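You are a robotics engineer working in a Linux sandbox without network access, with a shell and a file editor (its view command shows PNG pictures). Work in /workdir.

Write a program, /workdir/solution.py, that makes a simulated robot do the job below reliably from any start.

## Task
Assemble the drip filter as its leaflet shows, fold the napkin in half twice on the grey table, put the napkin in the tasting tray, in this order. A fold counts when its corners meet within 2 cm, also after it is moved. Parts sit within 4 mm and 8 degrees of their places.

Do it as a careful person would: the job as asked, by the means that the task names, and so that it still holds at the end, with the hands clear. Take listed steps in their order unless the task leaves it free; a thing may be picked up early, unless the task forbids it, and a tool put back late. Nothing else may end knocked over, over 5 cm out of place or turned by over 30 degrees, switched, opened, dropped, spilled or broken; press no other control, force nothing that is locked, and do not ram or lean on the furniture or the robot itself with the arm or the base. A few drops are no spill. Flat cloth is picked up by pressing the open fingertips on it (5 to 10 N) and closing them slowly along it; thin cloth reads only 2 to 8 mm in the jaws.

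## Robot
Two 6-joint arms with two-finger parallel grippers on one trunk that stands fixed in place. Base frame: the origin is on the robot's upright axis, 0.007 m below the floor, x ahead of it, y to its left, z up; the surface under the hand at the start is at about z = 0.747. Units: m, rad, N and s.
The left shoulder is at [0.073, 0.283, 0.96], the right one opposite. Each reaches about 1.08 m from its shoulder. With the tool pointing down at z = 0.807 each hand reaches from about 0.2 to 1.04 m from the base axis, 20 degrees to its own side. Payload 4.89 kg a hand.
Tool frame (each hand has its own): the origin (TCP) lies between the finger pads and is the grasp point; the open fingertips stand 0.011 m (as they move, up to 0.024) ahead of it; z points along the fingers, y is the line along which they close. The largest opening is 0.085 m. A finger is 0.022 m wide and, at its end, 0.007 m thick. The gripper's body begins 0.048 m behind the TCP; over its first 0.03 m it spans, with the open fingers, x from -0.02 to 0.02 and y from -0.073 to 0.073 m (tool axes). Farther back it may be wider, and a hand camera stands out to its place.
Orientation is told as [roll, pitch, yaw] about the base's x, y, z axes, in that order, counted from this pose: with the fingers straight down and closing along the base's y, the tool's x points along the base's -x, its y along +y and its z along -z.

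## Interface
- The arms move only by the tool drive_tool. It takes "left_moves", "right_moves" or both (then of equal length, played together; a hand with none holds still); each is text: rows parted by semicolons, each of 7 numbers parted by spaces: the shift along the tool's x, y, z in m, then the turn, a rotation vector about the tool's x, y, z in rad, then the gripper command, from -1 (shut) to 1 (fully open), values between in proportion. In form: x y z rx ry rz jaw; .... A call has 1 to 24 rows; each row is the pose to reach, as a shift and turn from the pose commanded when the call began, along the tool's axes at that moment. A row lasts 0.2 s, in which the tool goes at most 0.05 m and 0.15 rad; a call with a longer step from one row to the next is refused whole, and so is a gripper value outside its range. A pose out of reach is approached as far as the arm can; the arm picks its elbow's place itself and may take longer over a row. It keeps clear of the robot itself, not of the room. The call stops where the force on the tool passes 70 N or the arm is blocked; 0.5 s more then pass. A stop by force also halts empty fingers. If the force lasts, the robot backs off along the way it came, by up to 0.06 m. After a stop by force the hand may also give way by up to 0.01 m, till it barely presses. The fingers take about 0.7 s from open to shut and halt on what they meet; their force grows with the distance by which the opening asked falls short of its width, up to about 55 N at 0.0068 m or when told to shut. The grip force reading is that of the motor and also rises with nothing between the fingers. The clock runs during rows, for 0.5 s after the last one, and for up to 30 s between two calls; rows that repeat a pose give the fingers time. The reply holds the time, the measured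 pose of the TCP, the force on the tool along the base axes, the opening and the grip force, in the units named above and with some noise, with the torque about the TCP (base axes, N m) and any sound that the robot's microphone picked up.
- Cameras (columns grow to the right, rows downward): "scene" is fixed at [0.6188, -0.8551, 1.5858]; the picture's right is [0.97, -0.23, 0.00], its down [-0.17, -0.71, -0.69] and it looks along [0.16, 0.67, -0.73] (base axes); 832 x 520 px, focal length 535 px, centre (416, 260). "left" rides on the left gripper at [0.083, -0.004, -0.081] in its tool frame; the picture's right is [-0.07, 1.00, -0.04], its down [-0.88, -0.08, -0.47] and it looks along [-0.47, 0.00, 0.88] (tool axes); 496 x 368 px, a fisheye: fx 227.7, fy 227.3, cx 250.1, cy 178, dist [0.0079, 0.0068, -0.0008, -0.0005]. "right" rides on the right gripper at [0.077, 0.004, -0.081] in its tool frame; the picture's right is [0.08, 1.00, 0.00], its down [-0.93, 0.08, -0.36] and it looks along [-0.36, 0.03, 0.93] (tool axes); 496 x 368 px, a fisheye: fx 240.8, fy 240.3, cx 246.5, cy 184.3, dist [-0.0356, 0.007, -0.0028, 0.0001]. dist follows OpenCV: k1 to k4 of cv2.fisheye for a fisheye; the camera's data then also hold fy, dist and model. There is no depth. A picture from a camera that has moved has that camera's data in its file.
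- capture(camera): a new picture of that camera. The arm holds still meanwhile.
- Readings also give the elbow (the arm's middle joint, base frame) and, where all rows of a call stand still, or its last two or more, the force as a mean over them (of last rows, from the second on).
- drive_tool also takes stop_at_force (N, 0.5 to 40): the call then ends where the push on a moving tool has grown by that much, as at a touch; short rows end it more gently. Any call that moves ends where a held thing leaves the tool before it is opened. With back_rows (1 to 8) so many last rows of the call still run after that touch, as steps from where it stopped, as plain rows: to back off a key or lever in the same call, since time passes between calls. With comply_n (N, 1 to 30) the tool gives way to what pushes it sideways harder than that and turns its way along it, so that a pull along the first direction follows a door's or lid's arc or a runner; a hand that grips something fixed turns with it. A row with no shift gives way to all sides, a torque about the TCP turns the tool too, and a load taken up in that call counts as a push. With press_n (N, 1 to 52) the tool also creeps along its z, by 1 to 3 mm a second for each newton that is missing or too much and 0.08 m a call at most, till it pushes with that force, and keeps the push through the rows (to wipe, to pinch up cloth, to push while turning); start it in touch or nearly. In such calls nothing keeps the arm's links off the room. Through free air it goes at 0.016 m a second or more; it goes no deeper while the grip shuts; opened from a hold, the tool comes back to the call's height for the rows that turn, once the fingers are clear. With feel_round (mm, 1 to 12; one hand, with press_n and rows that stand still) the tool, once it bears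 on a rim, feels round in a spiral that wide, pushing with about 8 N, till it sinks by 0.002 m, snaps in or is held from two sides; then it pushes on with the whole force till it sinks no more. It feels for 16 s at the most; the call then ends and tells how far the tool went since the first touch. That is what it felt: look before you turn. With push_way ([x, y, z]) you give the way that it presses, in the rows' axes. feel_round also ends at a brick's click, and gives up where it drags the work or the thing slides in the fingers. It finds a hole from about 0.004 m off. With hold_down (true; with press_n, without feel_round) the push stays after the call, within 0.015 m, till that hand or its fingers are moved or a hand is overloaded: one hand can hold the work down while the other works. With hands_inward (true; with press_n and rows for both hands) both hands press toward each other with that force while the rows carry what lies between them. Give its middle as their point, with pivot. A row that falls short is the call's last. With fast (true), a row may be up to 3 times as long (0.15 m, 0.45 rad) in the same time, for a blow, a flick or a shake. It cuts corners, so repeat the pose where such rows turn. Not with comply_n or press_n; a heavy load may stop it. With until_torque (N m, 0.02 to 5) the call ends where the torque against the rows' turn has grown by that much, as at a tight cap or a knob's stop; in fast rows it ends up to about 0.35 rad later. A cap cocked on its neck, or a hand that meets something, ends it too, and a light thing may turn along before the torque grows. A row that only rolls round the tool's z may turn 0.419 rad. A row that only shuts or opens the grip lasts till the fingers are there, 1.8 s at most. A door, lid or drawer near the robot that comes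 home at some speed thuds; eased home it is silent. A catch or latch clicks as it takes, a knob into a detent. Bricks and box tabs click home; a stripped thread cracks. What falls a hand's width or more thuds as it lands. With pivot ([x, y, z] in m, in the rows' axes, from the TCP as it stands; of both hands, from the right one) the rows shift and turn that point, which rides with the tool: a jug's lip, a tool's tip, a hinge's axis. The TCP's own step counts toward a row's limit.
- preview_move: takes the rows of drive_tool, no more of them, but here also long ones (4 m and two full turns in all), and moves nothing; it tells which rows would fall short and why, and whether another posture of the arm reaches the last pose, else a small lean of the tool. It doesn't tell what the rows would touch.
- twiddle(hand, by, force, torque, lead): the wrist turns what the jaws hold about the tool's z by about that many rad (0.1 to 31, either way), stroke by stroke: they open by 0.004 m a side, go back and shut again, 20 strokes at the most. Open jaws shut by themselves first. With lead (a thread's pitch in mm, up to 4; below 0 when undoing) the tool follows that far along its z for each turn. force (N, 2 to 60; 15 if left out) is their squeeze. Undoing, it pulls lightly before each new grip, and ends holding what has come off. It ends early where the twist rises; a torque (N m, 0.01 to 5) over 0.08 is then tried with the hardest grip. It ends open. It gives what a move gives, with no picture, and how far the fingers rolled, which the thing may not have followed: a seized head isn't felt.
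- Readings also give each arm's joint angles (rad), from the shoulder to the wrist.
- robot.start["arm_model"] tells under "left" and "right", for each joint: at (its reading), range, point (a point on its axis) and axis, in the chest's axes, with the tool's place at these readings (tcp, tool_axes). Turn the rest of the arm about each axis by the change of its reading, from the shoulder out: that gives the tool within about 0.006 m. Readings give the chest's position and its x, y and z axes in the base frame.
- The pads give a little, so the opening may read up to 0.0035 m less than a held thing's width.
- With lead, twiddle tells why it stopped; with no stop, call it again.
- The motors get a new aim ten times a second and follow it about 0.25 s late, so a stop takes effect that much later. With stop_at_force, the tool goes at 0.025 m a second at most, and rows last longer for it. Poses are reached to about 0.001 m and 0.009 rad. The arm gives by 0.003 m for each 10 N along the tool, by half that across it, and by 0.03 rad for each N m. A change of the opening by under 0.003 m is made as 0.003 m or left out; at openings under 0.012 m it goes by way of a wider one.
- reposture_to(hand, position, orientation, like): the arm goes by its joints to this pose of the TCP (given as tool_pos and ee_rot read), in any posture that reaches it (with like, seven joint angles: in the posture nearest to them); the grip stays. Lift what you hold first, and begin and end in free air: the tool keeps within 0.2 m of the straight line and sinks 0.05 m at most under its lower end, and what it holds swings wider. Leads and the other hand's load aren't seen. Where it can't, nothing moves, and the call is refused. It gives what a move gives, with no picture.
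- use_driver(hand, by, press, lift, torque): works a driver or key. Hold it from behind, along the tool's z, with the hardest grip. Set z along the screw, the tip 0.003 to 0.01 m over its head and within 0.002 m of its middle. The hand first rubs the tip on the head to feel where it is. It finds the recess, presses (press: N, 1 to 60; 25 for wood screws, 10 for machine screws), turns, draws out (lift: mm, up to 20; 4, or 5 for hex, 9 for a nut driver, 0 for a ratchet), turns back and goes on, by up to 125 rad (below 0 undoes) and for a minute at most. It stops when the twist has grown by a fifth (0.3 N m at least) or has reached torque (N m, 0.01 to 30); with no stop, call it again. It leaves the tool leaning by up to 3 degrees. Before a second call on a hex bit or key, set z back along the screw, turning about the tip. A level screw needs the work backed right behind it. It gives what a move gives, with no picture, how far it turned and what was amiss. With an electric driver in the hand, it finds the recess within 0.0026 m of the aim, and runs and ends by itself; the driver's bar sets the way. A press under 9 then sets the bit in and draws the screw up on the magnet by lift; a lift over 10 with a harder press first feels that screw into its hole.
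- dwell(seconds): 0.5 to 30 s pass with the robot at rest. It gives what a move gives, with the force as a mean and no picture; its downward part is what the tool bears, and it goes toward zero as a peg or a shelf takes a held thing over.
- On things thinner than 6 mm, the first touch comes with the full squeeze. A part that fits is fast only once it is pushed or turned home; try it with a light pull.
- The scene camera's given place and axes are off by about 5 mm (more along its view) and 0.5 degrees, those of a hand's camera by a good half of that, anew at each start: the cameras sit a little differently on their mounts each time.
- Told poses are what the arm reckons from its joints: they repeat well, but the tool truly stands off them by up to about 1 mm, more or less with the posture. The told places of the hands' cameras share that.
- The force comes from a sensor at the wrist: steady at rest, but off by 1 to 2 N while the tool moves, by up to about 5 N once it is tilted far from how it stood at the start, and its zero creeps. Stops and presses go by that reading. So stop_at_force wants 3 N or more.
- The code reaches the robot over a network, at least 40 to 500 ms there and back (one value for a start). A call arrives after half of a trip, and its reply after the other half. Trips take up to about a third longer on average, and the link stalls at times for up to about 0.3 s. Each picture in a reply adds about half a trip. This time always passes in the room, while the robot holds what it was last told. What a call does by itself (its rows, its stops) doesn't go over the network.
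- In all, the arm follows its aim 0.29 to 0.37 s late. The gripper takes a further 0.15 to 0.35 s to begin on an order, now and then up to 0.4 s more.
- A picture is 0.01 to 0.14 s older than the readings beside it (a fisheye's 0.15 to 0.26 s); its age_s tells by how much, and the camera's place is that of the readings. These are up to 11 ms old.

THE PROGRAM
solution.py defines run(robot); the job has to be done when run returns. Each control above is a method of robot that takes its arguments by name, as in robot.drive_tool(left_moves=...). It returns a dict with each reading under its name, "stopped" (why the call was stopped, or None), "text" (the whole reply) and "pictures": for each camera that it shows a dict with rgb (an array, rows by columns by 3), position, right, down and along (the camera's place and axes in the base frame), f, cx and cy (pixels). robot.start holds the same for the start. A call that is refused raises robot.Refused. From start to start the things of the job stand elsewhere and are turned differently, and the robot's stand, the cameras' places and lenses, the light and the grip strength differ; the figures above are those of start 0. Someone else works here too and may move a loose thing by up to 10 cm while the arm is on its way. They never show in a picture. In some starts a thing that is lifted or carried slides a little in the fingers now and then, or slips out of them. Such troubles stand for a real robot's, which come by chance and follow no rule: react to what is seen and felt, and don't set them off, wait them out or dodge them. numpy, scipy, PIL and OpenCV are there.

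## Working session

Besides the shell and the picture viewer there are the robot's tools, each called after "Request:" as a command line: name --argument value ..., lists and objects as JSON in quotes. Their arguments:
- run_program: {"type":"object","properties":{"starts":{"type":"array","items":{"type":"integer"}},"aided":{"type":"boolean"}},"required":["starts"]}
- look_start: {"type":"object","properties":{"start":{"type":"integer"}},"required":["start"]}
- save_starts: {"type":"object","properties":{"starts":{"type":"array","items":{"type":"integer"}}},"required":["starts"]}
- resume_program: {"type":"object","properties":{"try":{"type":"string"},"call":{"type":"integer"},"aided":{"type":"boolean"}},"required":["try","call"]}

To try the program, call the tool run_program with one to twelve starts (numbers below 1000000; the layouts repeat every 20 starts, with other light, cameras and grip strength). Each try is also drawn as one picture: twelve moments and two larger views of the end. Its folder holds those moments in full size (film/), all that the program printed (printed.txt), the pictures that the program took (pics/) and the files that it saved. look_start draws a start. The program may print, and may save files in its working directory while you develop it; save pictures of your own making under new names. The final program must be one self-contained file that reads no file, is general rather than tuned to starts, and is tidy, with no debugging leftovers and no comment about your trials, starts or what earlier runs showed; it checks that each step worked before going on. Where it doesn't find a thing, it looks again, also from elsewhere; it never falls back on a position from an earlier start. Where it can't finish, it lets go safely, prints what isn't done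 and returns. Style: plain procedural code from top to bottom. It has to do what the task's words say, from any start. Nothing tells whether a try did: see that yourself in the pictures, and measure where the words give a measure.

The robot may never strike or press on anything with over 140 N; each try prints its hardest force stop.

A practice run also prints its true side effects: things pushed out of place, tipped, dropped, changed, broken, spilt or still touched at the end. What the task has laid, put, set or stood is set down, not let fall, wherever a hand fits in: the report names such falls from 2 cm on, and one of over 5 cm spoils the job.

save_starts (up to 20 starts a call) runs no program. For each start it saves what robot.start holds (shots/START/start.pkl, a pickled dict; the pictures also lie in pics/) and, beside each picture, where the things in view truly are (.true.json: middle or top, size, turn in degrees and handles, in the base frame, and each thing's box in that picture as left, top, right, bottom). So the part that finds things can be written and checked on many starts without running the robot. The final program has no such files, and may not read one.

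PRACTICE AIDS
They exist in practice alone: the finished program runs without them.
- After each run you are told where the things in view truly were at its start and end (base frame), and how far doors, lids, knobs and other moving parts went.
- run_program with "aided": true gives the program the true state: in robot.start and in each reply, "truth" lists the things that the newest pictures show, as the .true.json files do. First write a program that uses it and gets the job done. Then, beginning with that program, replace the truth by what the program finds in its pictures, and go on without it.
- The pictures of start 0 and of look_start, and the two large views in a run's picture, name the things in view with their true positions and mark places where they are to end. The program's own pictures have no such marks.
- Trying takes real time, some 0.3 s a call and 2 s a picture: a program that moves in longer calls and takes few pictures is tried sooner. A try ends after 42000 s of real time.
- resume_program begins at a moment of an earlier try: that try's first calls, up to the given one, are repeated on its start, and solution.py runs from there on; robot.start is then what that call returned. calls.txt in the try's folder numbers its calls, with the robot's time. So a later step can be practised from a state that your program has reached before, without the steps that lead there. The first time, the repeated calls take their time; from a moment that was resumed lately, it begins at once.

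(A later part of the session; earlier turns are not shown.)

Request:
run_program --starts '[200,201,202,203,204,205,206,207,208,209,210,211]'

```text
start 200: the program ran to its end; ended at 884 s after 335 calls; force stops 0; side effects: none; picture: runs/046_start200/film.png
truly, at the start (base frame, m): coaster middle [0.932, 0.118, 0.753], turned -28.0 degrees; tasting glass middle [0.859, 0.391, 0.785], turned -75.0 degrees; filter plate middle [0.64, 0.238, 0.755], turned 139.0 degrees; filter cup middle [0.915, 0.199, 0.771], turned -176.0 degrees; filter press middle [0.691, 0.343, 0.766], turned 3.0 degrees; filter lid middle [0.594, 0.333, 0.76], turned 37.0 degrees; napkin middle [0.814, -0.052, 0.763], its own corners [[0.787, -0.008, 0.748], [0.835, 0.043, 0.764], [0.899, -0.027, 0.749], [0.724, -0.156, 0.748]], 31% lying open; grey table top [0.942, 0.0, 0.747], turned -78.0 degrees; tasting tray top [0.867, -0.36, 0.752], turned -78.0 degrees; tower lid middle [0.572, 0.465, 0.761], turned -71.0 degrees; drip spreader middle [0.684, 0.545, 0.756], turned -84.0 degrees; water vessel middle [0.606, 0.595, 0.787], turned -111.0 degrees; tasting tray middle [0.867, -0.36, 0.762], turned -78.0 degrees
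truly, at the end (base frame, m): coaster middle [0.799, 0.369, 0.753], turned 9.0 degrees; tasting glass middle [0.799, 0.369, 0.79], turned -76.0 degrees; filter plate middle [0.799, 0.369, 0.83], turned 152.0 degrees; filter cup middle [0.799, 0.369, 0.854], turned -163.0 degrees; filter lid middle [0.799, 0.369, 0.886], turned 42.0 degrees; napkin middle [0.875, -0.37, 0.757], its own corners [[0.802, -0.449, 0.753], [0.802, -0.451, 0.754], [0.804, -0.453, 0.754], [0.809, -0.45, 0.756]], 24% lying open; grey table top [0.942, 0.0, 0.747], turned -78.0 degrees; tasting tray top [0.867, -0.36, 0.752], turned -78.0 degrees; tower lid middle [0.572, 0.465, 0.761], turned -71.0 degrees; water vessel middle [0.606, 0.595, 0.787], turned -111.0 degrees; tower pillar middle [0.589, 0.68, 0.778], turned -99.0 degrees; drip spreader middle [0.684, 0.545, 0.756], turned -84.0 degrees; knurled dome nut middle [0.542, 0.711, 0.758], turned -55.0 degrees; ceramic filter middle [0.678, 0.619, 0.786], turned -95.0 degrees; knurled dome nut middle [0.466, 0.765, 0.758], turned -67.0 degrees; tower pillar middle [0.57, 0.78, 0.778], turned -77.0 degrees

start 201: the program ran to its end; ended at 1540 s after 725 calls; force stops 0; side effects: none; picture: runs/046_start201/film.png
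truly, at the start (base frame, m): coaster middle [0.883, -0.217, 0.745], turned 8.0 degrees; tasting glass middle [0.803, 0.074, 0.78], turned 91.0 degrees; filter plate middle [0.649, -0.033, 0.747], turned 79.0 degrees; filter cup middle [0.793, -0.008, 0.765], turned 93.0 degrees; filter press middle [1.009, -0.011, 0.759], turned 173.0 degrees; filter lid middle [0.739, -0.179, 0.753], turned 1.0 degrees; napkin middle [0.768, -0.386, 0.752], its own corners [[0.743, -0.342, 0.738], [0.806, -0.292, 0.746], [0.874, -0.362, 0.738], [0.673, -0.476, 0.738]], 33% lying open; grey table top [0.897, -0.352, 0.738], turned -99.0 degrees; tasting tray top [0.75, -0.667, 0.742], turned -92.0 degrees; tower lid middle [0.715, 0.188, 0.752], turned -91.0 degrees
truly, at the end (base frame, m): coaster middle [0.86, 0.071, 0.745], turned 11.0 degrees; tasting glass middle [0.861, 0.071, 0.786], turned 179.0 degrees; filter plate middle [0.862, 0.072, 0.831], turned 96.0 degrees; filter cup middle [0.862, 0.071, 0.857], turned 66.0 degrees; filter lid middle [0.862, 0.071, 0.892], turned 21.0 degrees; napkin middle [0.747, -0.671, 0.746], its own corners [[0.661, -0.743, 0.751], [0.665, -0.743, 0.751], [0.662, -0.746, 0.743], [0.665, -0.742, 0.744]], 26% lying open; grey table top [0.897, -0.352, 0.738], turned -99.0 degrees; tasting tray top [0.75, -0.667, 0.743], turned -92.0 degrees; water vessel middle [0.734, 0.363, 0.778], turned -95.0 degrees; knurled dome nut middle [0.738, 0.49, 0.749], turned -96.0 degrees; knurled dome nut middle [0.77, 0.529, 0.749], turned -114.0 degrees

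start 202: the program ran to its end; ended at 2114 s after 717 calls; force stops 0; side effects: none; picture: runs/046_start202/film.png
truly, at the start (base frame, m): coaster middle [0.728, 0.262, 0.757], turned 108.0 degrees; tasting glass middle [0.911, 0.255, 0.79], turned 14.0 degrees; filter plate middle [0.698, 0.031, 0.759], turned -64.0 degrees; filter cup middle [0.795, -0.025, 0.776], turned 76.0 degrees; filter press middle [0.748, 0.126, 0.771], turned 48.0 degrees; filter lid middle [0.919, 0.13, 0.764], turned -104.0 degrees; napkin middle [0.893, -0.13, 0.769], its own corners [[0.887, -0.081, 0.75], [0.928, -0.029, 0.762], [0.98, -0.127, 0.75], [0.771, -0.206, 0.75]], 25% lying open; grey table top [1.002, -0.096, 0.75], turned -82.0 degrees; tasting tray top [0.925, -0.434, 0.755], turned -84.0 degrees; tower lid middle [0.699, 0.409, 0.764], turned -33.0 degrees; water vessel middle [0.703, 0.52, 0.786], turned -32.0 degrees; coffee cylinder middle [0.829, 0.41, 0.776], turned -52.0 degrees; drip spreader middle [0.778, 0.475, 0.758], turned -97.0 degrees; ceramic filter middle [0.786, 0.552, 0.788], turned -25.0 degrees; tower pillar middle [0.722, 0.627, 0.779], turned -74.0 degrees; drip flask middle [0.899, 0.54, 0.784], turned -136.0 degrees
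truly, at the end (base frame, m): coaster middle [0.889, 0.288, 0.757], turned 113.0 degrees; tasting glass middle [0.889, 0.288, 0.797], turned 14.0 degrees; filter plate middle [0.889, 0.288, 0.84], turned -42.0 degrees; filter cup middle [0.89, 0.288, 0.865], turned 98.0 degrees; filter lid middle [0.89, 0.288, 0.9], turned -93.0 degrees; napkin middle [0.926, -0.44, 0.758], its own corners [[0.851, -0.52, 0.756], [0.85, -0.52, 0.755], [0.852, -0.518, 0.759], [0.846, -0.518, 0.756]], 25% lying open; grey table top [1.002, -0.096, 0.75], turned -82.0 degrees; tasting tray top [0.925, -0.434, 0.755], turned -84.0 degrees; knurled dome nut middle [0.598, 0.642, 0.761], turned -76.0 degrees; water vessel middle [0.703, 0.52, 0.786], turned -32.0 degrees; tower lid middle [0.699, 0.409, 0.764], turned -33.0 degrees; knurled dome nut middle [0.589, 0.709, 0.761], turned -109.0 degrees; tower pillar middle [0.722, 0.627, 0.779], turned -74.0 degrees; tower pillar middle [0.682, 0.707, 0.779], turned -135.0 degrees; drip spreader middle [0.778, 0.475, 0.758], turned -97.0 degrees; ceramic filter middle [0.786, 0.552, 0.788], turned -25.0 degrees

start 203: the program ran to its end; ended at 3125 s after 1195 calls; force stops 0; side effects: none; picture: runs/046_start203/film.png
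truly, at the start (base frame, m): coaster middle [0.883, 0.086, 0.748], turned -163.0 degrees; tasting glass middle [0.853, 0.232, 0.779], turned -3.0 degrees; filter plate middle [0.986, 0.185, 0.75], turned -174.0 degrees; filter cup middle [0.73, 0.169, 0.766], turned -64.0 degrees; filter press middle [0.776, 0.036, 0.761], turned -130.0 degrees; filter lid middle [0.769, -0.132, 0.756], turned -111.0 degrees; napkin middle [0.81, -0.24, 0.758], its own corners [[0.785, -0.194, 0.743], [0.858, -0.15, 0.743], [0.889, -0.272, 0.743], [0.711, -0.328, 0.743]], 34% lying open; grey table top [0.971, -0.197, 0.742], turned -88.0 degrees; tasting tray top [0.793, -0.54, 0.747], turned -94.0 degrees; tasting tray middle [0.793, -0.54, 0.756], turned -94.0 degrees; knurled dome nut middle [0.637, 0.618, 0.753], turned -96.0 degrees
truly, at the end (base frame, m): coaster middle [0.867, 0.208, 0.748], turned 169.0 degrees; tasting glass middle [0.868, 0.207, 0.785], turned 30.0 degrees; filter plate middle [0.868, 0.208, 0.825], turned -94.0 degrees; filter cup middle [0.868, 0.208, 0.848], turned -59.0 degrees; filter lid middle [0.868, 0.209, 0.879], turned -88.0 degrees; napkin middle [0.789, -0.544, 0.753], its own corners [[0.7, -0.612, 0.755], [0.709, -0.613, 0.757], [0.707, -0.621, 0.752], [0.715, -0.619, 0.751]], 26% lying open; grey table top [0.971, -0.197, 0.742], turned -88.0 degrees; tasting tray top [0.793, -0.54, 0.747], turned -94.0 degrees; water vessel middle [0.687, 0.447, 0.779], turned -95.0 degrees; knurled dome nut middle [0.684, 0.551, 0.753], turned -62.0 degrees; tower pillar middle [0.7, 0.602, 0.774], turned -45.0 degrees; tower pillar middle [0.744, 0.493, 0.774], turned -62.0 degrees; tower lid middle [0.669, 0.311, 0.756], turned -65.0 degrees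; tower pillar middle [0.75, 0.655, 0.774], turned -61.0 degrees

start 204: the program ran to its end; ended at 1415 s after 607 calls; force stops 0; side effects: none; picture: runs/046_start204/film.png
truly, at the start (base frame, m): coaster middle [0.909, -0.213, 0.749], turned -79.0 degrees; tasting glass middle [1.021, -0.125, 0.781], turned 57.0 degrees; filter plate middle [0.751, -0.133, 0.751], turned -101.0 degrees; filter cup middle [0.903, 0.064, 0.767], turned 7.0 degrees; filter press middle [0.771, 0.125, 0.762], turned 26.0 degrees; filter lid middle [0.734, -0.001, 0.757], turned -128.0 degrees; napkin middle [0.801, -0.357, 0.76], its own corners [[0.788, -0.31, 0.743], [0.811, -0.283, 0.772], [0.919, -0.416, 0.743], [0.699, -0.447, 0.745]], 32% lying open; grey table top [0.918, -0.332, 0.743], turned -99.0 degrees; tasting tray top [0.656, -0.633, 0.748], turned -92.0 degrees; tasting tray middle [0.656, -0.633, 0.758], turned -92.0 degrees; tower lid middle [0.721, 0.299, 0.757], turned -144.0 degrees
truly, at the end (base frame, m): coaster middle [0.859, 0.078, 0.749], turned -80.0 degrees; tasting glass middle [0.858, 0.079, 0.787], turned 74.0 degrees; filter plate middle [0.859, 0.078, 0.828], turned -85.0 degrees; filter cup middle [0.859, 0.078, 0.852], turned 6.0 degrees; filter lid middle [0.86, 0.078, 0.885], turned -120.0 degrees; napkin middle [0.658, -0.643, 0.754], its own corners [[0.568, -0.704, 0.749], [0.568, -0.702, 0.75], [0.567, -0.704, 0.751], [0.574, -0.705, 0.752]], 25% lying open; grey table top [0.918, -0.332, 0.743], turned -99.0 degrees; tasting tray top [0.656, -0.633, 0.748], turned -92.0 degrees; tasting tray middle [0.656, -0.633, 0.758], turned -92.0 degrees; water vessel middle [0.754, 0.376, 0.781], turned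 -96.0 degrees; knurled dome nut middle [0.755, 0.493, 0.754], turned -105.0 degrees; tower lid middle [0.721, 0.299, 0.757], turned -144.0 degrees

start 205: the program ran to its end; ended at 709 s after 312 calls; force stops 0; side effects: none; picture: runs/046_start205/film.png
truly, at the start (base frame, m): coaster middle [0.602, 0.319, 0.756], turned 114.0 degrees; tasting glass middle [0.69, 0.415, 0.79], turned 128.0 degrees; filter plate middle [0.683, 0.179, 0.758], turned 26.0 degrees; filter cup middle [0.768, 0.418, 0.775], turned -101.0 degrees; filter press middle [0.568, 0.4, 0.77], turned -44.0 degrees; filter lid middle [0.804, 0.26, 0.764], turned -121.0 degrees; napkin middle [0.875, 0.005, 0.767], its own corners [[0.826, 0.039, 0.75], [0.861, 0.069, 0.797], [0.982, 0.086, 0.75], [0.85, -0.127, 0.75]], 31% lying open; grey table top [0.93, 0.061, 0.749], turned -80.0 degrees; tasting tray top [0.871, -0.288, 0.754], turned -82.0 degrees; tower lid middle [0.576, 0.548, 0.763], turned -50.0 degrees; tasting tray middle [0.871, -0.288, 0.764], turned -82.0 degrees
truly, at the end (base frame, m): coaster middle [0.8, 0.447, 0.756], turned 149.0 degrees; tasting glass middle [0.801, 0.446, 0.796], turned 130.0 degrees; filter plate middle [0.801, 0.447, 0.839], turned 49.0 degrees; filter cup middle [0.801, 0.448, 0.865], turned -98.0 degrees; filter lid middle [0.8, 0.448, 0.899], turned -106.0 degrees; napkin middle [0.876, -0.303, 0.76], its own corners [[0.8, -0.378, 0.756], [0.797, -0.378, 0.757], [0.804, -0.377, 0.758], [0.799, -0.378, 0.755]], 23% lying open; grey table top [0.93, 0.061, 0.749], turned -80.0 degrees; tasting tray top [0.871, -0.288, 0.754], turned -82.0 degrees; tower lid middle [0.576, 0.548, 0.763], turned -50.0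 degrees; water vessel middle [0.613, 0.655, 0.786], turned -80.0 degrees; knurled dome nut middle [0.495, 0.702, 0.76], turned -25.0 degrees; tower pillar middle [0.538, 0.748, 0.779], turned -68.0 degrees; drip spreader middle [0.684, 0.62, 0.758], turned -130.0 degrees; ceramic filter middle [0.688, 0.697, 0.787], turned -41.0 degrees; lot block middle [0.509, -0.796, 0.769], turned -170.0 degrees

start 206: the program ran to its end; ended at 1116 s after 405 calls; force stops 0; side effects: none; picture: runs/046_start206/film.png
truly, at the start (base frame, m): coaster middle [0.782, 0.327, 0.751], turned -177.0 degrees; tasting glass middle [0.908, 0.21, 0.784], turned 79.0 degrees; filter plate middle [0.766, 0.131, 0.753], turned 86.0 degrees; filter cup middle [0.629, 0.361, 0.77], turned -162.0 degrees; filter press middle [0.883, 0.437, 0.764], turned -171.0 degrees; filter lid middle [0.694, 0.242, 0.758], turned -132.0 degrees; napkin middle [0.807, -0.049, 0.758], its own corners [[0.76, -0.012, 0.745], [0.808, 0.049, 0.759], [0.969, -0.018, 0.745], [0.735, -0.173, 0.745]], 39% lying open; grey table top [0.924, 0.029, 0.744], turned -80.0 degrees; tasting tray top [0.833, -0.34, 0.749], turned -91.0 degrees; knurled dome nut middle [0.494, 0.683, 0.755], turned -33.0 degrees; tower pillar middle [0.555, 0.734, 0.773], turned -80.0 degrees; knurled dome nut middle [0.485, 0.796, 0.755], turned -33.0 degrees; tower lid middle [0.555, 0.589, 0.758], turned -23.0 degrees; tower pillar middle [0.611, 0.73, 0.773], turned -53.0 degrees; water vessel middle [0.631, 0.638, 0.781], turned -90.0 degrees; tasting tray middle [0.833, -0.34, 0.758], turned -91.0 degrees
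truly, at the end (base frame, m): coaster middle [0.759, 0.4, 0.751], turned 166.0 degrees; tasting glass middle [0.759, 0.401, 0.79], turned 90.0 degrees; filter plate middle [0.76, 0.401, 0.833], turned 107.0 degrees; filter cup middle [0.759, 0.401, 0.858], turned -159.0 degrees; filter lid middle [0.759, 0.401, 0.891], turned -118.0 degrees; napkin middle [0.83, -0.347, 0.755], its own corners [[0.751, -0.419, 0.751], [0.752, -0.421, 0.761], [0.752, -0.42, 0.762], [0.749, -0.421, 0.749]], 25% lying open; grey table top [0.924, 0.029, 0.744], turned -80.0 degrees; tasting tray top [0.833, -0.34, 0.749], turned -91.0 degrees; water vessel middle [0.631, 0.638, 0.781], turned -90.0 degrees; drip spreader middle [0.686, 0.577, 0.753], turned -133.0 degrees; ceramic filter middle [0.713, 0.67, 0.78], turned -69.0 degrees

start 207: the program ran to its end; ended at 1094 s after 406 calls; force stops 0; side effects: none; picture: runs/046_start207/film.png
truly, at the start (base frame, m): coaster middle [0.887, 0.069, 0.749], turned -96.0 degrees; tasting glass middle [0.992, 0.064, 0.782], turned -115.0 degrees; filter plate middle [0.845, -0.058, 0.751], turned -69.0 degrees; filter cup middle [0.641, -0.002, 0.768], turned -54.0 degrees; filter press middle [0.789, 0.075, 0.763], turned -126.0 degrees; filter lid middle [0.67, 0.193, 0.757], turned -100.0 degrees; napkin middle [0.755, -0.27, 0.757], its own corners [[0.724, -0.227, 0.744], [0.793, -0.176, 0.744], [0.845, -0.302, 0.749], [0.653, -0.339, 0.744]], 35% lying open; grey table top [0.885, -0.265, 0.743], turned -100.0 degrees; tasting tray top [0.646, -0.56, 0.748], turned -99.0 degrees; tasting tray middle [0.646, -0.56, 0.756], turned -99.0 degrees; tower lid middle [0.76, 0.337, 0.757], turned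 -131.0 degrees; water vessel middle [0.735, 0.454, 0.778], turned -80.0 degrees; drip spreader middle [0.843, 0.328, 0.752], turned -81.0 degrees
truly, at the end (base frame, m): coaster middle [0.883, 0.13, 0.749], turned -115.0 degrees; tasting glass middle [0.884, 0.13, 0.788], turned -113.0 degrees; filter plate middle [0.884, 0.13, 0.829], turned -57.0 degrees; filter cup middle [0.884, 0.131, 0.853], turned -37.0 degrees; filter lid middle [0.884, 0.132, 0.886], turned -97.0 degrees; napkin middle [0.646, -0.575, 0.754], its own corners [[0.549, -0.624, 0.749], [0.547, -0.62, 0.748], [0.55, -0.623, 0.75], [0.547, -0.613, 0.749]], 24% lying open; grey table top [0.885, -0.265, 0.743], turned -100.0 degrees; tasting tray top [0.646, -0.56, 0.748], turned -99.0 degrees; tasting tray middle [0.646, -0.56, 0.756], turned -99.0 degrees; water vessel middle [0.735, 0.454, 0.778], turned -80.0 degrees; knurled dome nut middle [0.755, 0.594, 0.754], turned -67.0 degrees; knurled dome nut middle [0.774, 0.546, 0.754], turned -90.0 degrees

start 208: the program ran to its end; ended at 559 s after 262 calls; force stops 0; side effects: phin plate on the floor; picture: runs/046_start208/film.png
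truly, at the start (base frame, m): coaster middle [0.87, -0.084, 0.737], turned -170.0 degrees; tasting glass middle [0.897, 0.194, 0.771], turned 92.0 degrees; filter plate middle [0.758, 0.037, 0.739], turned 176.0 degrees; filter cup middle [0.624, -0.071, 0.757], turned -123.0 degrees; filter press middle [0.622, 0.123, 0.751], turned 31.0 degrees; filter lid middle [0.748, 0.16, 0.745], turned 164.0 degrees; napkin middle [0.846, -0.248, 0.745], its own corners [[0.805, -0.215, 0.731], [0.923, -0.154, 0.732], [0.969, -0.21, 0.744], [0.789, -0.362, 0.731]], 36% lying open; grey table top [0.915, -0.223, 0.731], turned -93.0 degrees; tasting tray top [0.747, -0.554, 0.736], turned -90.0 degrees; tower lid middle [0.641, 0.379, 0.745], turned -107.0 degrees; drip spreader middle [0.804, 0.374, 0.739], turned -100.0 degrees; water vessel middle [0.701, 0.45, 0.767], turned -76.0 degrees; coffee cylinder middle [0.909, 0.356, 0.758], turned -134.0 degrees; ceramic filter middle [0.84, 0.45, 0.767], turned -150.0 degrees; tasting tray middle [0.747, -0.554, 0.744], turned -90.0 degrees; tower pillar middle [0.704, 0.515, 0.762], turned -136.0 degrees
truly, at the end (base frame, m): coaster middle [0.874, 0.176, 0.737], turned 126.0 degrees; tasting glass middle [0.873, 0.176, 0.778], turned 100.0 degrees; filter plate middle [0.529, 0.358, -0.001], turned -166.0 degrees; filter cup middle [0.624, -0.071, 0.757], turned -123.0 degrees; filter press middle [0.662, 0.058, 0.751], turned 30.0 degrees; filter lid middle [0.748, 0.16, 0.745], turned 164.0 degrees; napkin middle [0.846, -0.248, 0.745], its own corners [[0.805, -0.215, 0.731], [0.923, -0.154, 0.732], [0.969, -0.21, 0.744], [0.789, -0.362, 0.731]], 36% lying open; grey table top [0.915, -0.223, 0.731], turned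 -93.0 degrees; tasting tray top [0.747, -0.554, 0.736], turned -90.0 degrees; knurled dome nut middle [0.647, 0.496, 0.742], turned -119.0 degrees; water vessel middle [0.701, 0.45, 0.767], turned -76.0 degrees; tower lid middle [0.641, 0.379, 0.745], turned -107.0 degrees; tower pillar middle [0.704, 0.515, 0.762], turned -136.0 degrees; knurled dome nut middle [0.682, 0.63, 0.742], turned -83.0 degrees; tower pillar middle [0.75, 0.552, 0.762], turned -55.0 degrees; tasting tray middle [0.747, -0.554, 0.744], turned -90.0 degrees
Broken off: not to be seen standing on the table: plate
Broken off: not to be seen standing on the table: plate
Not done: the filter isn't assembled, and the napkin is neither folded nor in the tray.

start 209: the program ran to its end; ended at 1237 s after 468 calls; force stops 0; side effects: none; picture: runs/046_start209/film.png
truly, at the start (base frame, m): coaster middle [0.875, -0.255, 0.751], turned -77.0 degrees; tasting glass middle [0.711, -0.055, 0.786], turned -39.0 degrees; filter plate middle [0.736, 0.079, 0.753], turned 61.0 degrees; filter cup middle [1.019, -0.054, 0.771], turned 35.0 degrees; filter press middle [0.87, 0.056, 0.765], turned -28.0 degrees; filter lid middle [0.906, -0.072, 0.759], turned 73.0 degrees; napkin middle [0.789, -0.362, 0.762], its own corners [[0.765, -0.308, 0.745], [0.816, -0.262, 0.76], [0.824, -0.298, 0.767], [0.719, -0.485, 0.745]], 28% lying open; grey table top [0.893, -0.369, 0.744], turned -103.0 degrees; tasting tray top [0.673, -0.663, 0.749], turned -103.0 degrees; tower lid middle [0.761, 0.205, 0.758], turned -77.0 degrees; water vessel middle [0.784, 0.317, 0.781], turned -70.0 degrees; drip spreader middle [0.885, 0.238, 0.754], turned -81.0 degrees; tasting tray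 middle [0.673, -0.663, 0.758], turned -103.0 degrees; coffee cylinder middle [0.958, 0.215, 0.773], turned -114.0 degrees
truly, at the end (base frame, m): coaster middle [0.854, 0.055, 0.751], turned -46.0 degrees; tasting glass middle [0.854, 0.055, 0.792], turned -28.0 degrees; filter plate middle [0.854, 0.054, 0.836], turned 64.0 degrees; filter cup middle [0.853, 0.055, 0.862], turned 56.0 degrees; filter lid middle [0.853, 0.054, 0.897], turned 83.0 degrees; napkin middle [0.668, -0.669, 0.752], its own corners [[0.576, -0.721, 0.76], [0.573, -0.718, 0.751], [0.573, -0.722, 0.751], [0.57, -0.722, 0.749]], 26% lying open; grey table top [0.893, -0.369, 0.744], turned -103.0 degrees; tasting tray top [0.673, -0.663, 0.749], turned -103.0 degrees; tasting tray middle [0.673, -0.663, 0.758], turned -103.0 degrees; knurled dome nut middle [0.786, 0.518, 0.755], turned -112.0 degrees

start 210: the program ran to its end; ended at 1544 s after 599 calls; force stops 1, the hardest at 100 N; side effects: none; picture: runs/046_start210/film.png
truly, at the start (base frame, m): coaster middle [0.771, 0.063, 0.755], turned -40.0 degrees; tasting glass middle [0.64, 0.079, 0.789], turned -64.0 degrees; filter plate middle [0.96, -0.074, 0.757], turned -54.0 degrees; filter cup middle [0.844, 0.242, 0.774], turned 42.0 degrees; filter press middle [0.634, 0.21, 0.769], turned -128.0 degrees; filter lid middle [0.863, 0.057, 0.762], turned 76.0 degrees; napkin middle [0.824, -0.182, 0.765], its own corners [[0.791, -0.15, 0.748], [0.853, -0.09, 0.748], [0.942, -0.176, 0.748], [0.756, -0.311, 0.748]], 32% lying open; grey table top [0.914, -0.171, 0.748], turned -92.0 degrees; tasting tray top [0.752, -0.5, 0.753], turned -92.0 degrees; tower lid middle [0.71, 0.371,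 0.762], turned -121.0 degrees; drip spreader middle [0.795, 0.416, 0.757], turned -55.0 degrees; tasting tray middle [0.752, -0.5, 0.761], turned -92.0 degrees; coffee cylinder middle [0.865, 0.368, 0.775], turned -53.0 degrees; water vessel middle [0.71, 0.529, 0.783], turned -112.0 degrees
truly, at the end (base frame, m): coaster middle [0.869, 0.226, 0.755], turned -49.0 degrees; tasting glass middle [0.869, 0.226, 0.795], turned -47.0 degrees; filter plate middle [0.868, 0.227, 0.838], turned -67.0 degrees; filter cup middle [0.868, 0.227, 0.864], turned 40.0 degrees; filter lid middle [0.868, 0.228, 0.899], turned 87.0 degrees; napkin middle [0.751, -0.506, 0.756], its own corners [[0.664, -0.579, 0.753], [0.671, -0.572, 0.758], [0.667, -0.577, 0.755], [0.666, -0.571, 0.755]], 26% lying open; grey table top [0.914, -0.171, 0.748], turned -92.0 degrees; tasting tray top [0.752, -0.5, 0.753], turned -92.0 degrees; tower lid middle [0.71, 0.371, 0.762], turned -121.0 degrees; tasting tray middle [0.752, -0.5, 0.761], turned -92.0 degrees

start 211: the program ran to its end; ended at 807 s after 376 calls; force stops 0; side effects: none; picture: runs/046_start211/film.png
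truly, at the start (base frame, m): coaster middle [0.768, 0.064, 0.745], turned -161.0 degrees; tasting glass middle [0.99, 0.015, 0.779], turned 50.0 degrees; filter plate middle [0.74, 0.241, 0.748], turned -29.0 degrees; filter cup middle [0.689, 0.338, 0.765], turned 165.0 degrees; filter press middle [0.945, 0.262, 0.76], turned -156.0 degrees; filter lid middle [0.623, 0.19, 0.753], turned -141.0 degrees; napkin middle [0.804, -0.149, 0.755], its own corners [[0.773, -0.104, 0.739], [0.775, -0.063, 0.762], [0.919, -0.159, 0.739], [0.74, -0.248, 0.739]], 33% lying open; grey table top [0.955, -0.055, 0.739], turned -79.0 degrees; tasting tray top [0.863, -0.426, 0.744], turned -67.0 degrees; tower lid middle [0.564, 0.443, 0.753], turned -86.0 degrees; coffee cylinder middle [0.775, 0.444, 0.768], turned -81.0 degrees; water vessel middle [0.621, 0.543, 0.774], turned -102.0 degrees; drip spreader middle [0.708, 0.497, 0.748], turned -37.0 degrees
truly, at the end (base frame, m): coaster middle [0.822, 0.331, 0.745], turned -177.0 degrees; tasting glass middle [0.822, 0.331, 0.786], turned 68.0 degrees; filter plate middle [0.822, 0.33, 0.829], turned -19.0 degrees; filter cup middle [0.822, 0.331, 0.855], turned -148.0 degrees; filter lid middle [0.821, 0.331, 0.889], turned -124.0 degrees; napkin middle [0.865, -0.432, 0.747], its own corners [[0.821, -0.53, 0.748], [0.82, -0.532, 0.745], [0.822, -0.533, 0.749], [0.815, -0.533, 0.75]], 26% lying open; grey table top [0.955, -0.055, 0.739], turned -79.0 degrees; tasting tray top [0.863, -0.426, 0.744], turned -67.0 degrees; tower lid middle [0.564, 0.443, 0.753], turned -86.0 degrees; water vessel middle [0.621, 0.543, 0.774], turned -102.0 degrees; knurled dome nut middle [0.51, 0.603, 0.75], turned -107.0 degrees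; tower pillar middle [0.634, 0.628, 0.769], turned -56.0 degrees; knurled dome nut middle [0.55, 0.684, 0.75], turned -109.0 degrees; tower pillar middle [0.581, 0.725, 0.769], turned -66.0 degrees; drip spreader middle [0.708, 0.497, 0.748], turned -37.0 degrees; ceramic filter middle [0.724, 0.575, 0.777], turned -39.0 degrees
```

```bash
cd /workdir && md5sum solution.py dev/final_046.py && ls runs | tail -15 && ls runs/046_start208 && cat runs/046_start208/printed.txt
```

```text
40d2b24473050b294c69f573210ed8e9  solution.py
40d2b24473050b294c69f573210ed8e9  dev/final_046.py
045_start121
045_start122
045_start123
046_start200
046_start201
046_start202
046_start203
046_start204
046_start205
046_start206
046_start207
046_start208
046_start209
046_start210
046_start211
calls.txt
film
film.png
pics
printed.txt
solution.py
Broken off: not to be seen standing on the table: plate
Broken off: not to be seen standing on the table: plate
Not done: the filter isn't assembled, and the napkin is neither folded nor in the tray.
```

View /workdir/runs/046_start208/film.png

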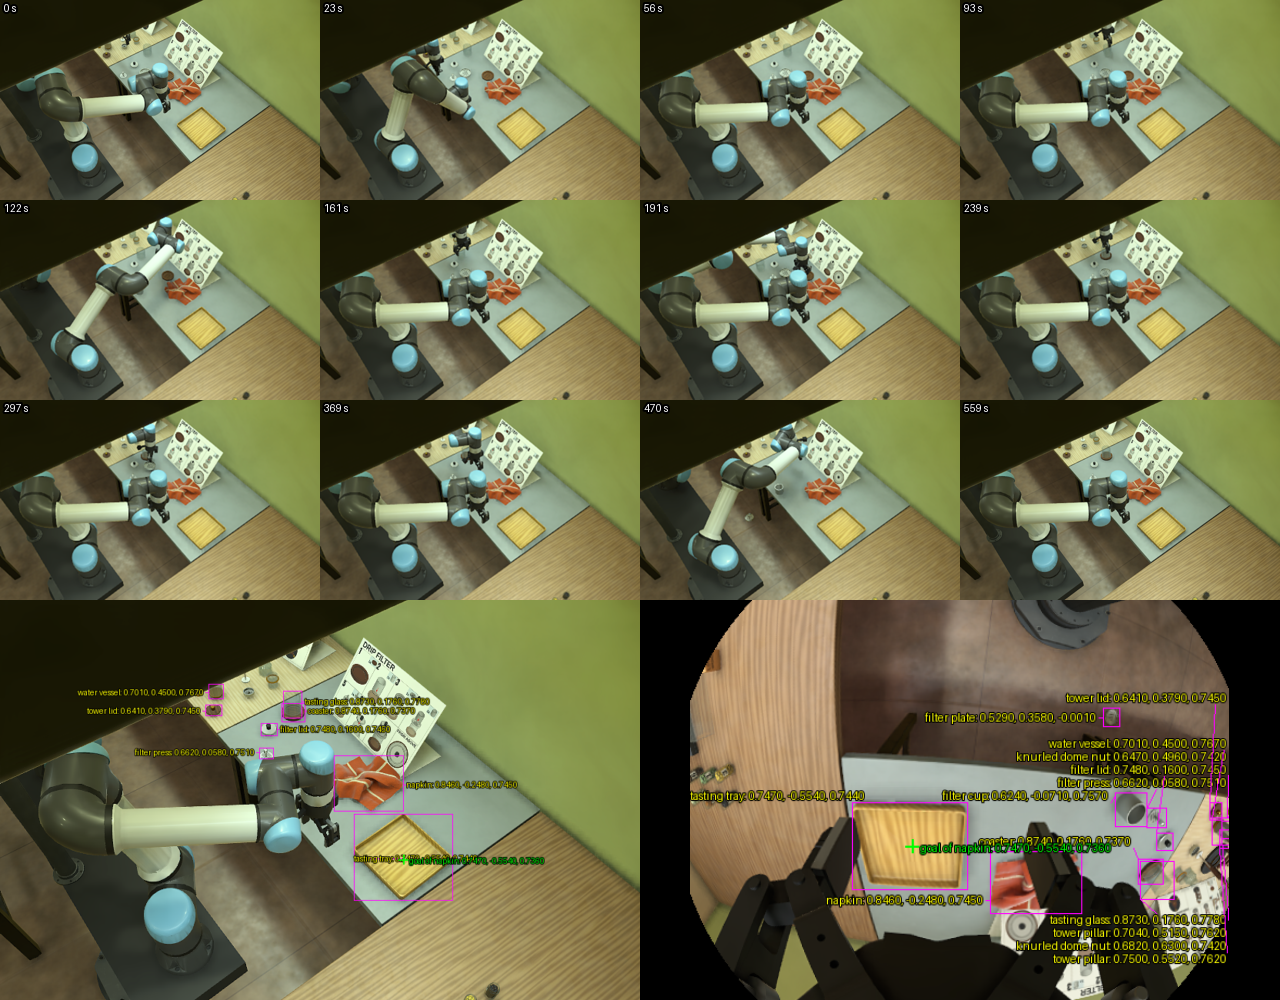

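```bash
cd /workdir && wc -l runs/046_start208/calls.txt && cut -c1-220 runs/046_start208/calls.txt | awk 'NR>=85 && NR<=165' ; ls runs/046_start208/pics | grep png | tr '\n' ' '
```

```text
262 runs/046_start208/calls.txt
85 190.8 s drive_tool
86 190.9 s capture
87 192.6 s drive_tool
88 193.5 s drive_tool
89 196.8 s drive_tool
90 197.8 s drive_tool
91 199.9 s drive_tool
92 201.2 s drive_tool
93 201.4 s capture
94 202.7 s drive_tool
95 207.1 s drive_tool
96 208.0 s drive_tool
97 210.6 s drive_tool
98 211.5 s drive_tool
99 213.0 s drive_tool
100 214.4 s drive_tool
101 216.0 s drive_tool
102 216.1 s capture
103 219.9 s drive_tool
104 220.1 s capture
105 221.1 s drive_tool
106 222.1 s drive_tool
107 226.6 s drive_tool
108 228.1 s drive_tool
109 229.5 s drive_tool
110 230.7 s drive_tool
111 234.3 s drive_tool
112 234.5 s capture
113 235.5 s drive_tool
114 237.9 s drive_tool
115 238.8 s drive_tool
116 240.3 s drive_tool
117 242.1 s drive_tool
118 243.0 s drive_tool
119 243.2 s capture
120 245.7 s drive_tool
121 245.8 s capture
122 247.5 s drive_tool
123 248.6 s drive_tool
124 251.6 s drive_tool
125 252.5 s drive_tool
126 253.9 s drive_tool
127 255.5 s drive_tool
128 255.6 s capture
129 257.0 s drive_tool
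130 260.4 s drive_tool
131 260.6 s capture
132 261.7 s drive_tool
133 263.9 s drive_tool
134 265.2 s drive_tool
135 266.1 s drive_tool
136 267.1 s drive_tool
137 269.0 s drive_tool
138 270.2 s drive_tool
139 271.2 s drive_tool
140 272.7 s drive_tool
141 273.9 s drive_tool
142 275.6 s drive_tool
143 275.8 s capture
144 277.6 s drive_tool
145 277.8 s capture
146 279.6 s drive_tool
147 280.8 s drive_tool
148 283.7 s drive_tool
149 284.7 s drive_tool
150 286.4 s drive_tool
151 292.2 s drive_tool
152 292.3 s capture
153 293.6 s drive_tool
154 296.6 s drive_tool
155 297.5 s drive_tool
156 300.0 s drive_tool
157 301.0 s drive_tool
158 302.3 s drive_tool
159 303.5 s drive_tool
160 305.0 s drive_tool
161 305.2 s capture
162 307.9 s drive_tool
163 308.0 s capture
164 309.9 s drive_tool
165 311.0 s drive_tool
000_left.png 000_right.png 000_scene.png 002_left.png 003_right.png 022_right.png 025_right.png 027_right.png 030_right.png 037_left.png 039_left.png 042_left.png 044_left.png 048_left.png 063_left.png 067_right.png 070_right.png 072_right.png 079_left.png 081_left.png 084_left.png 086_left.png 090_left.png 106_left.png 108_left.png 117_left.png 127_left.png 129_left.png 138_left.png 146_left.png 148_left.png 156_left.png 159_left.png 172_left.png 174_left.png 182_left.png 192_left.png 194_left.png 202_left.png 205_left.png 216_right.png 219_right.png 221_right.png 227_left.png 229_left.png 231_left.png 233_left.png 236_left.png 240_right.png 242_right.png 244_right.png 250_left.png 252_left.png 254_left.png 256_left.png 261_left.png 264_right.png 266_right.png 269_right.png 274_left.png 276_left.png 278_left.png 281_left.png 285_right.png 287_right.png 289_right.png 295_left.png 297_left.png 299_left.png 301_left.png 
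```

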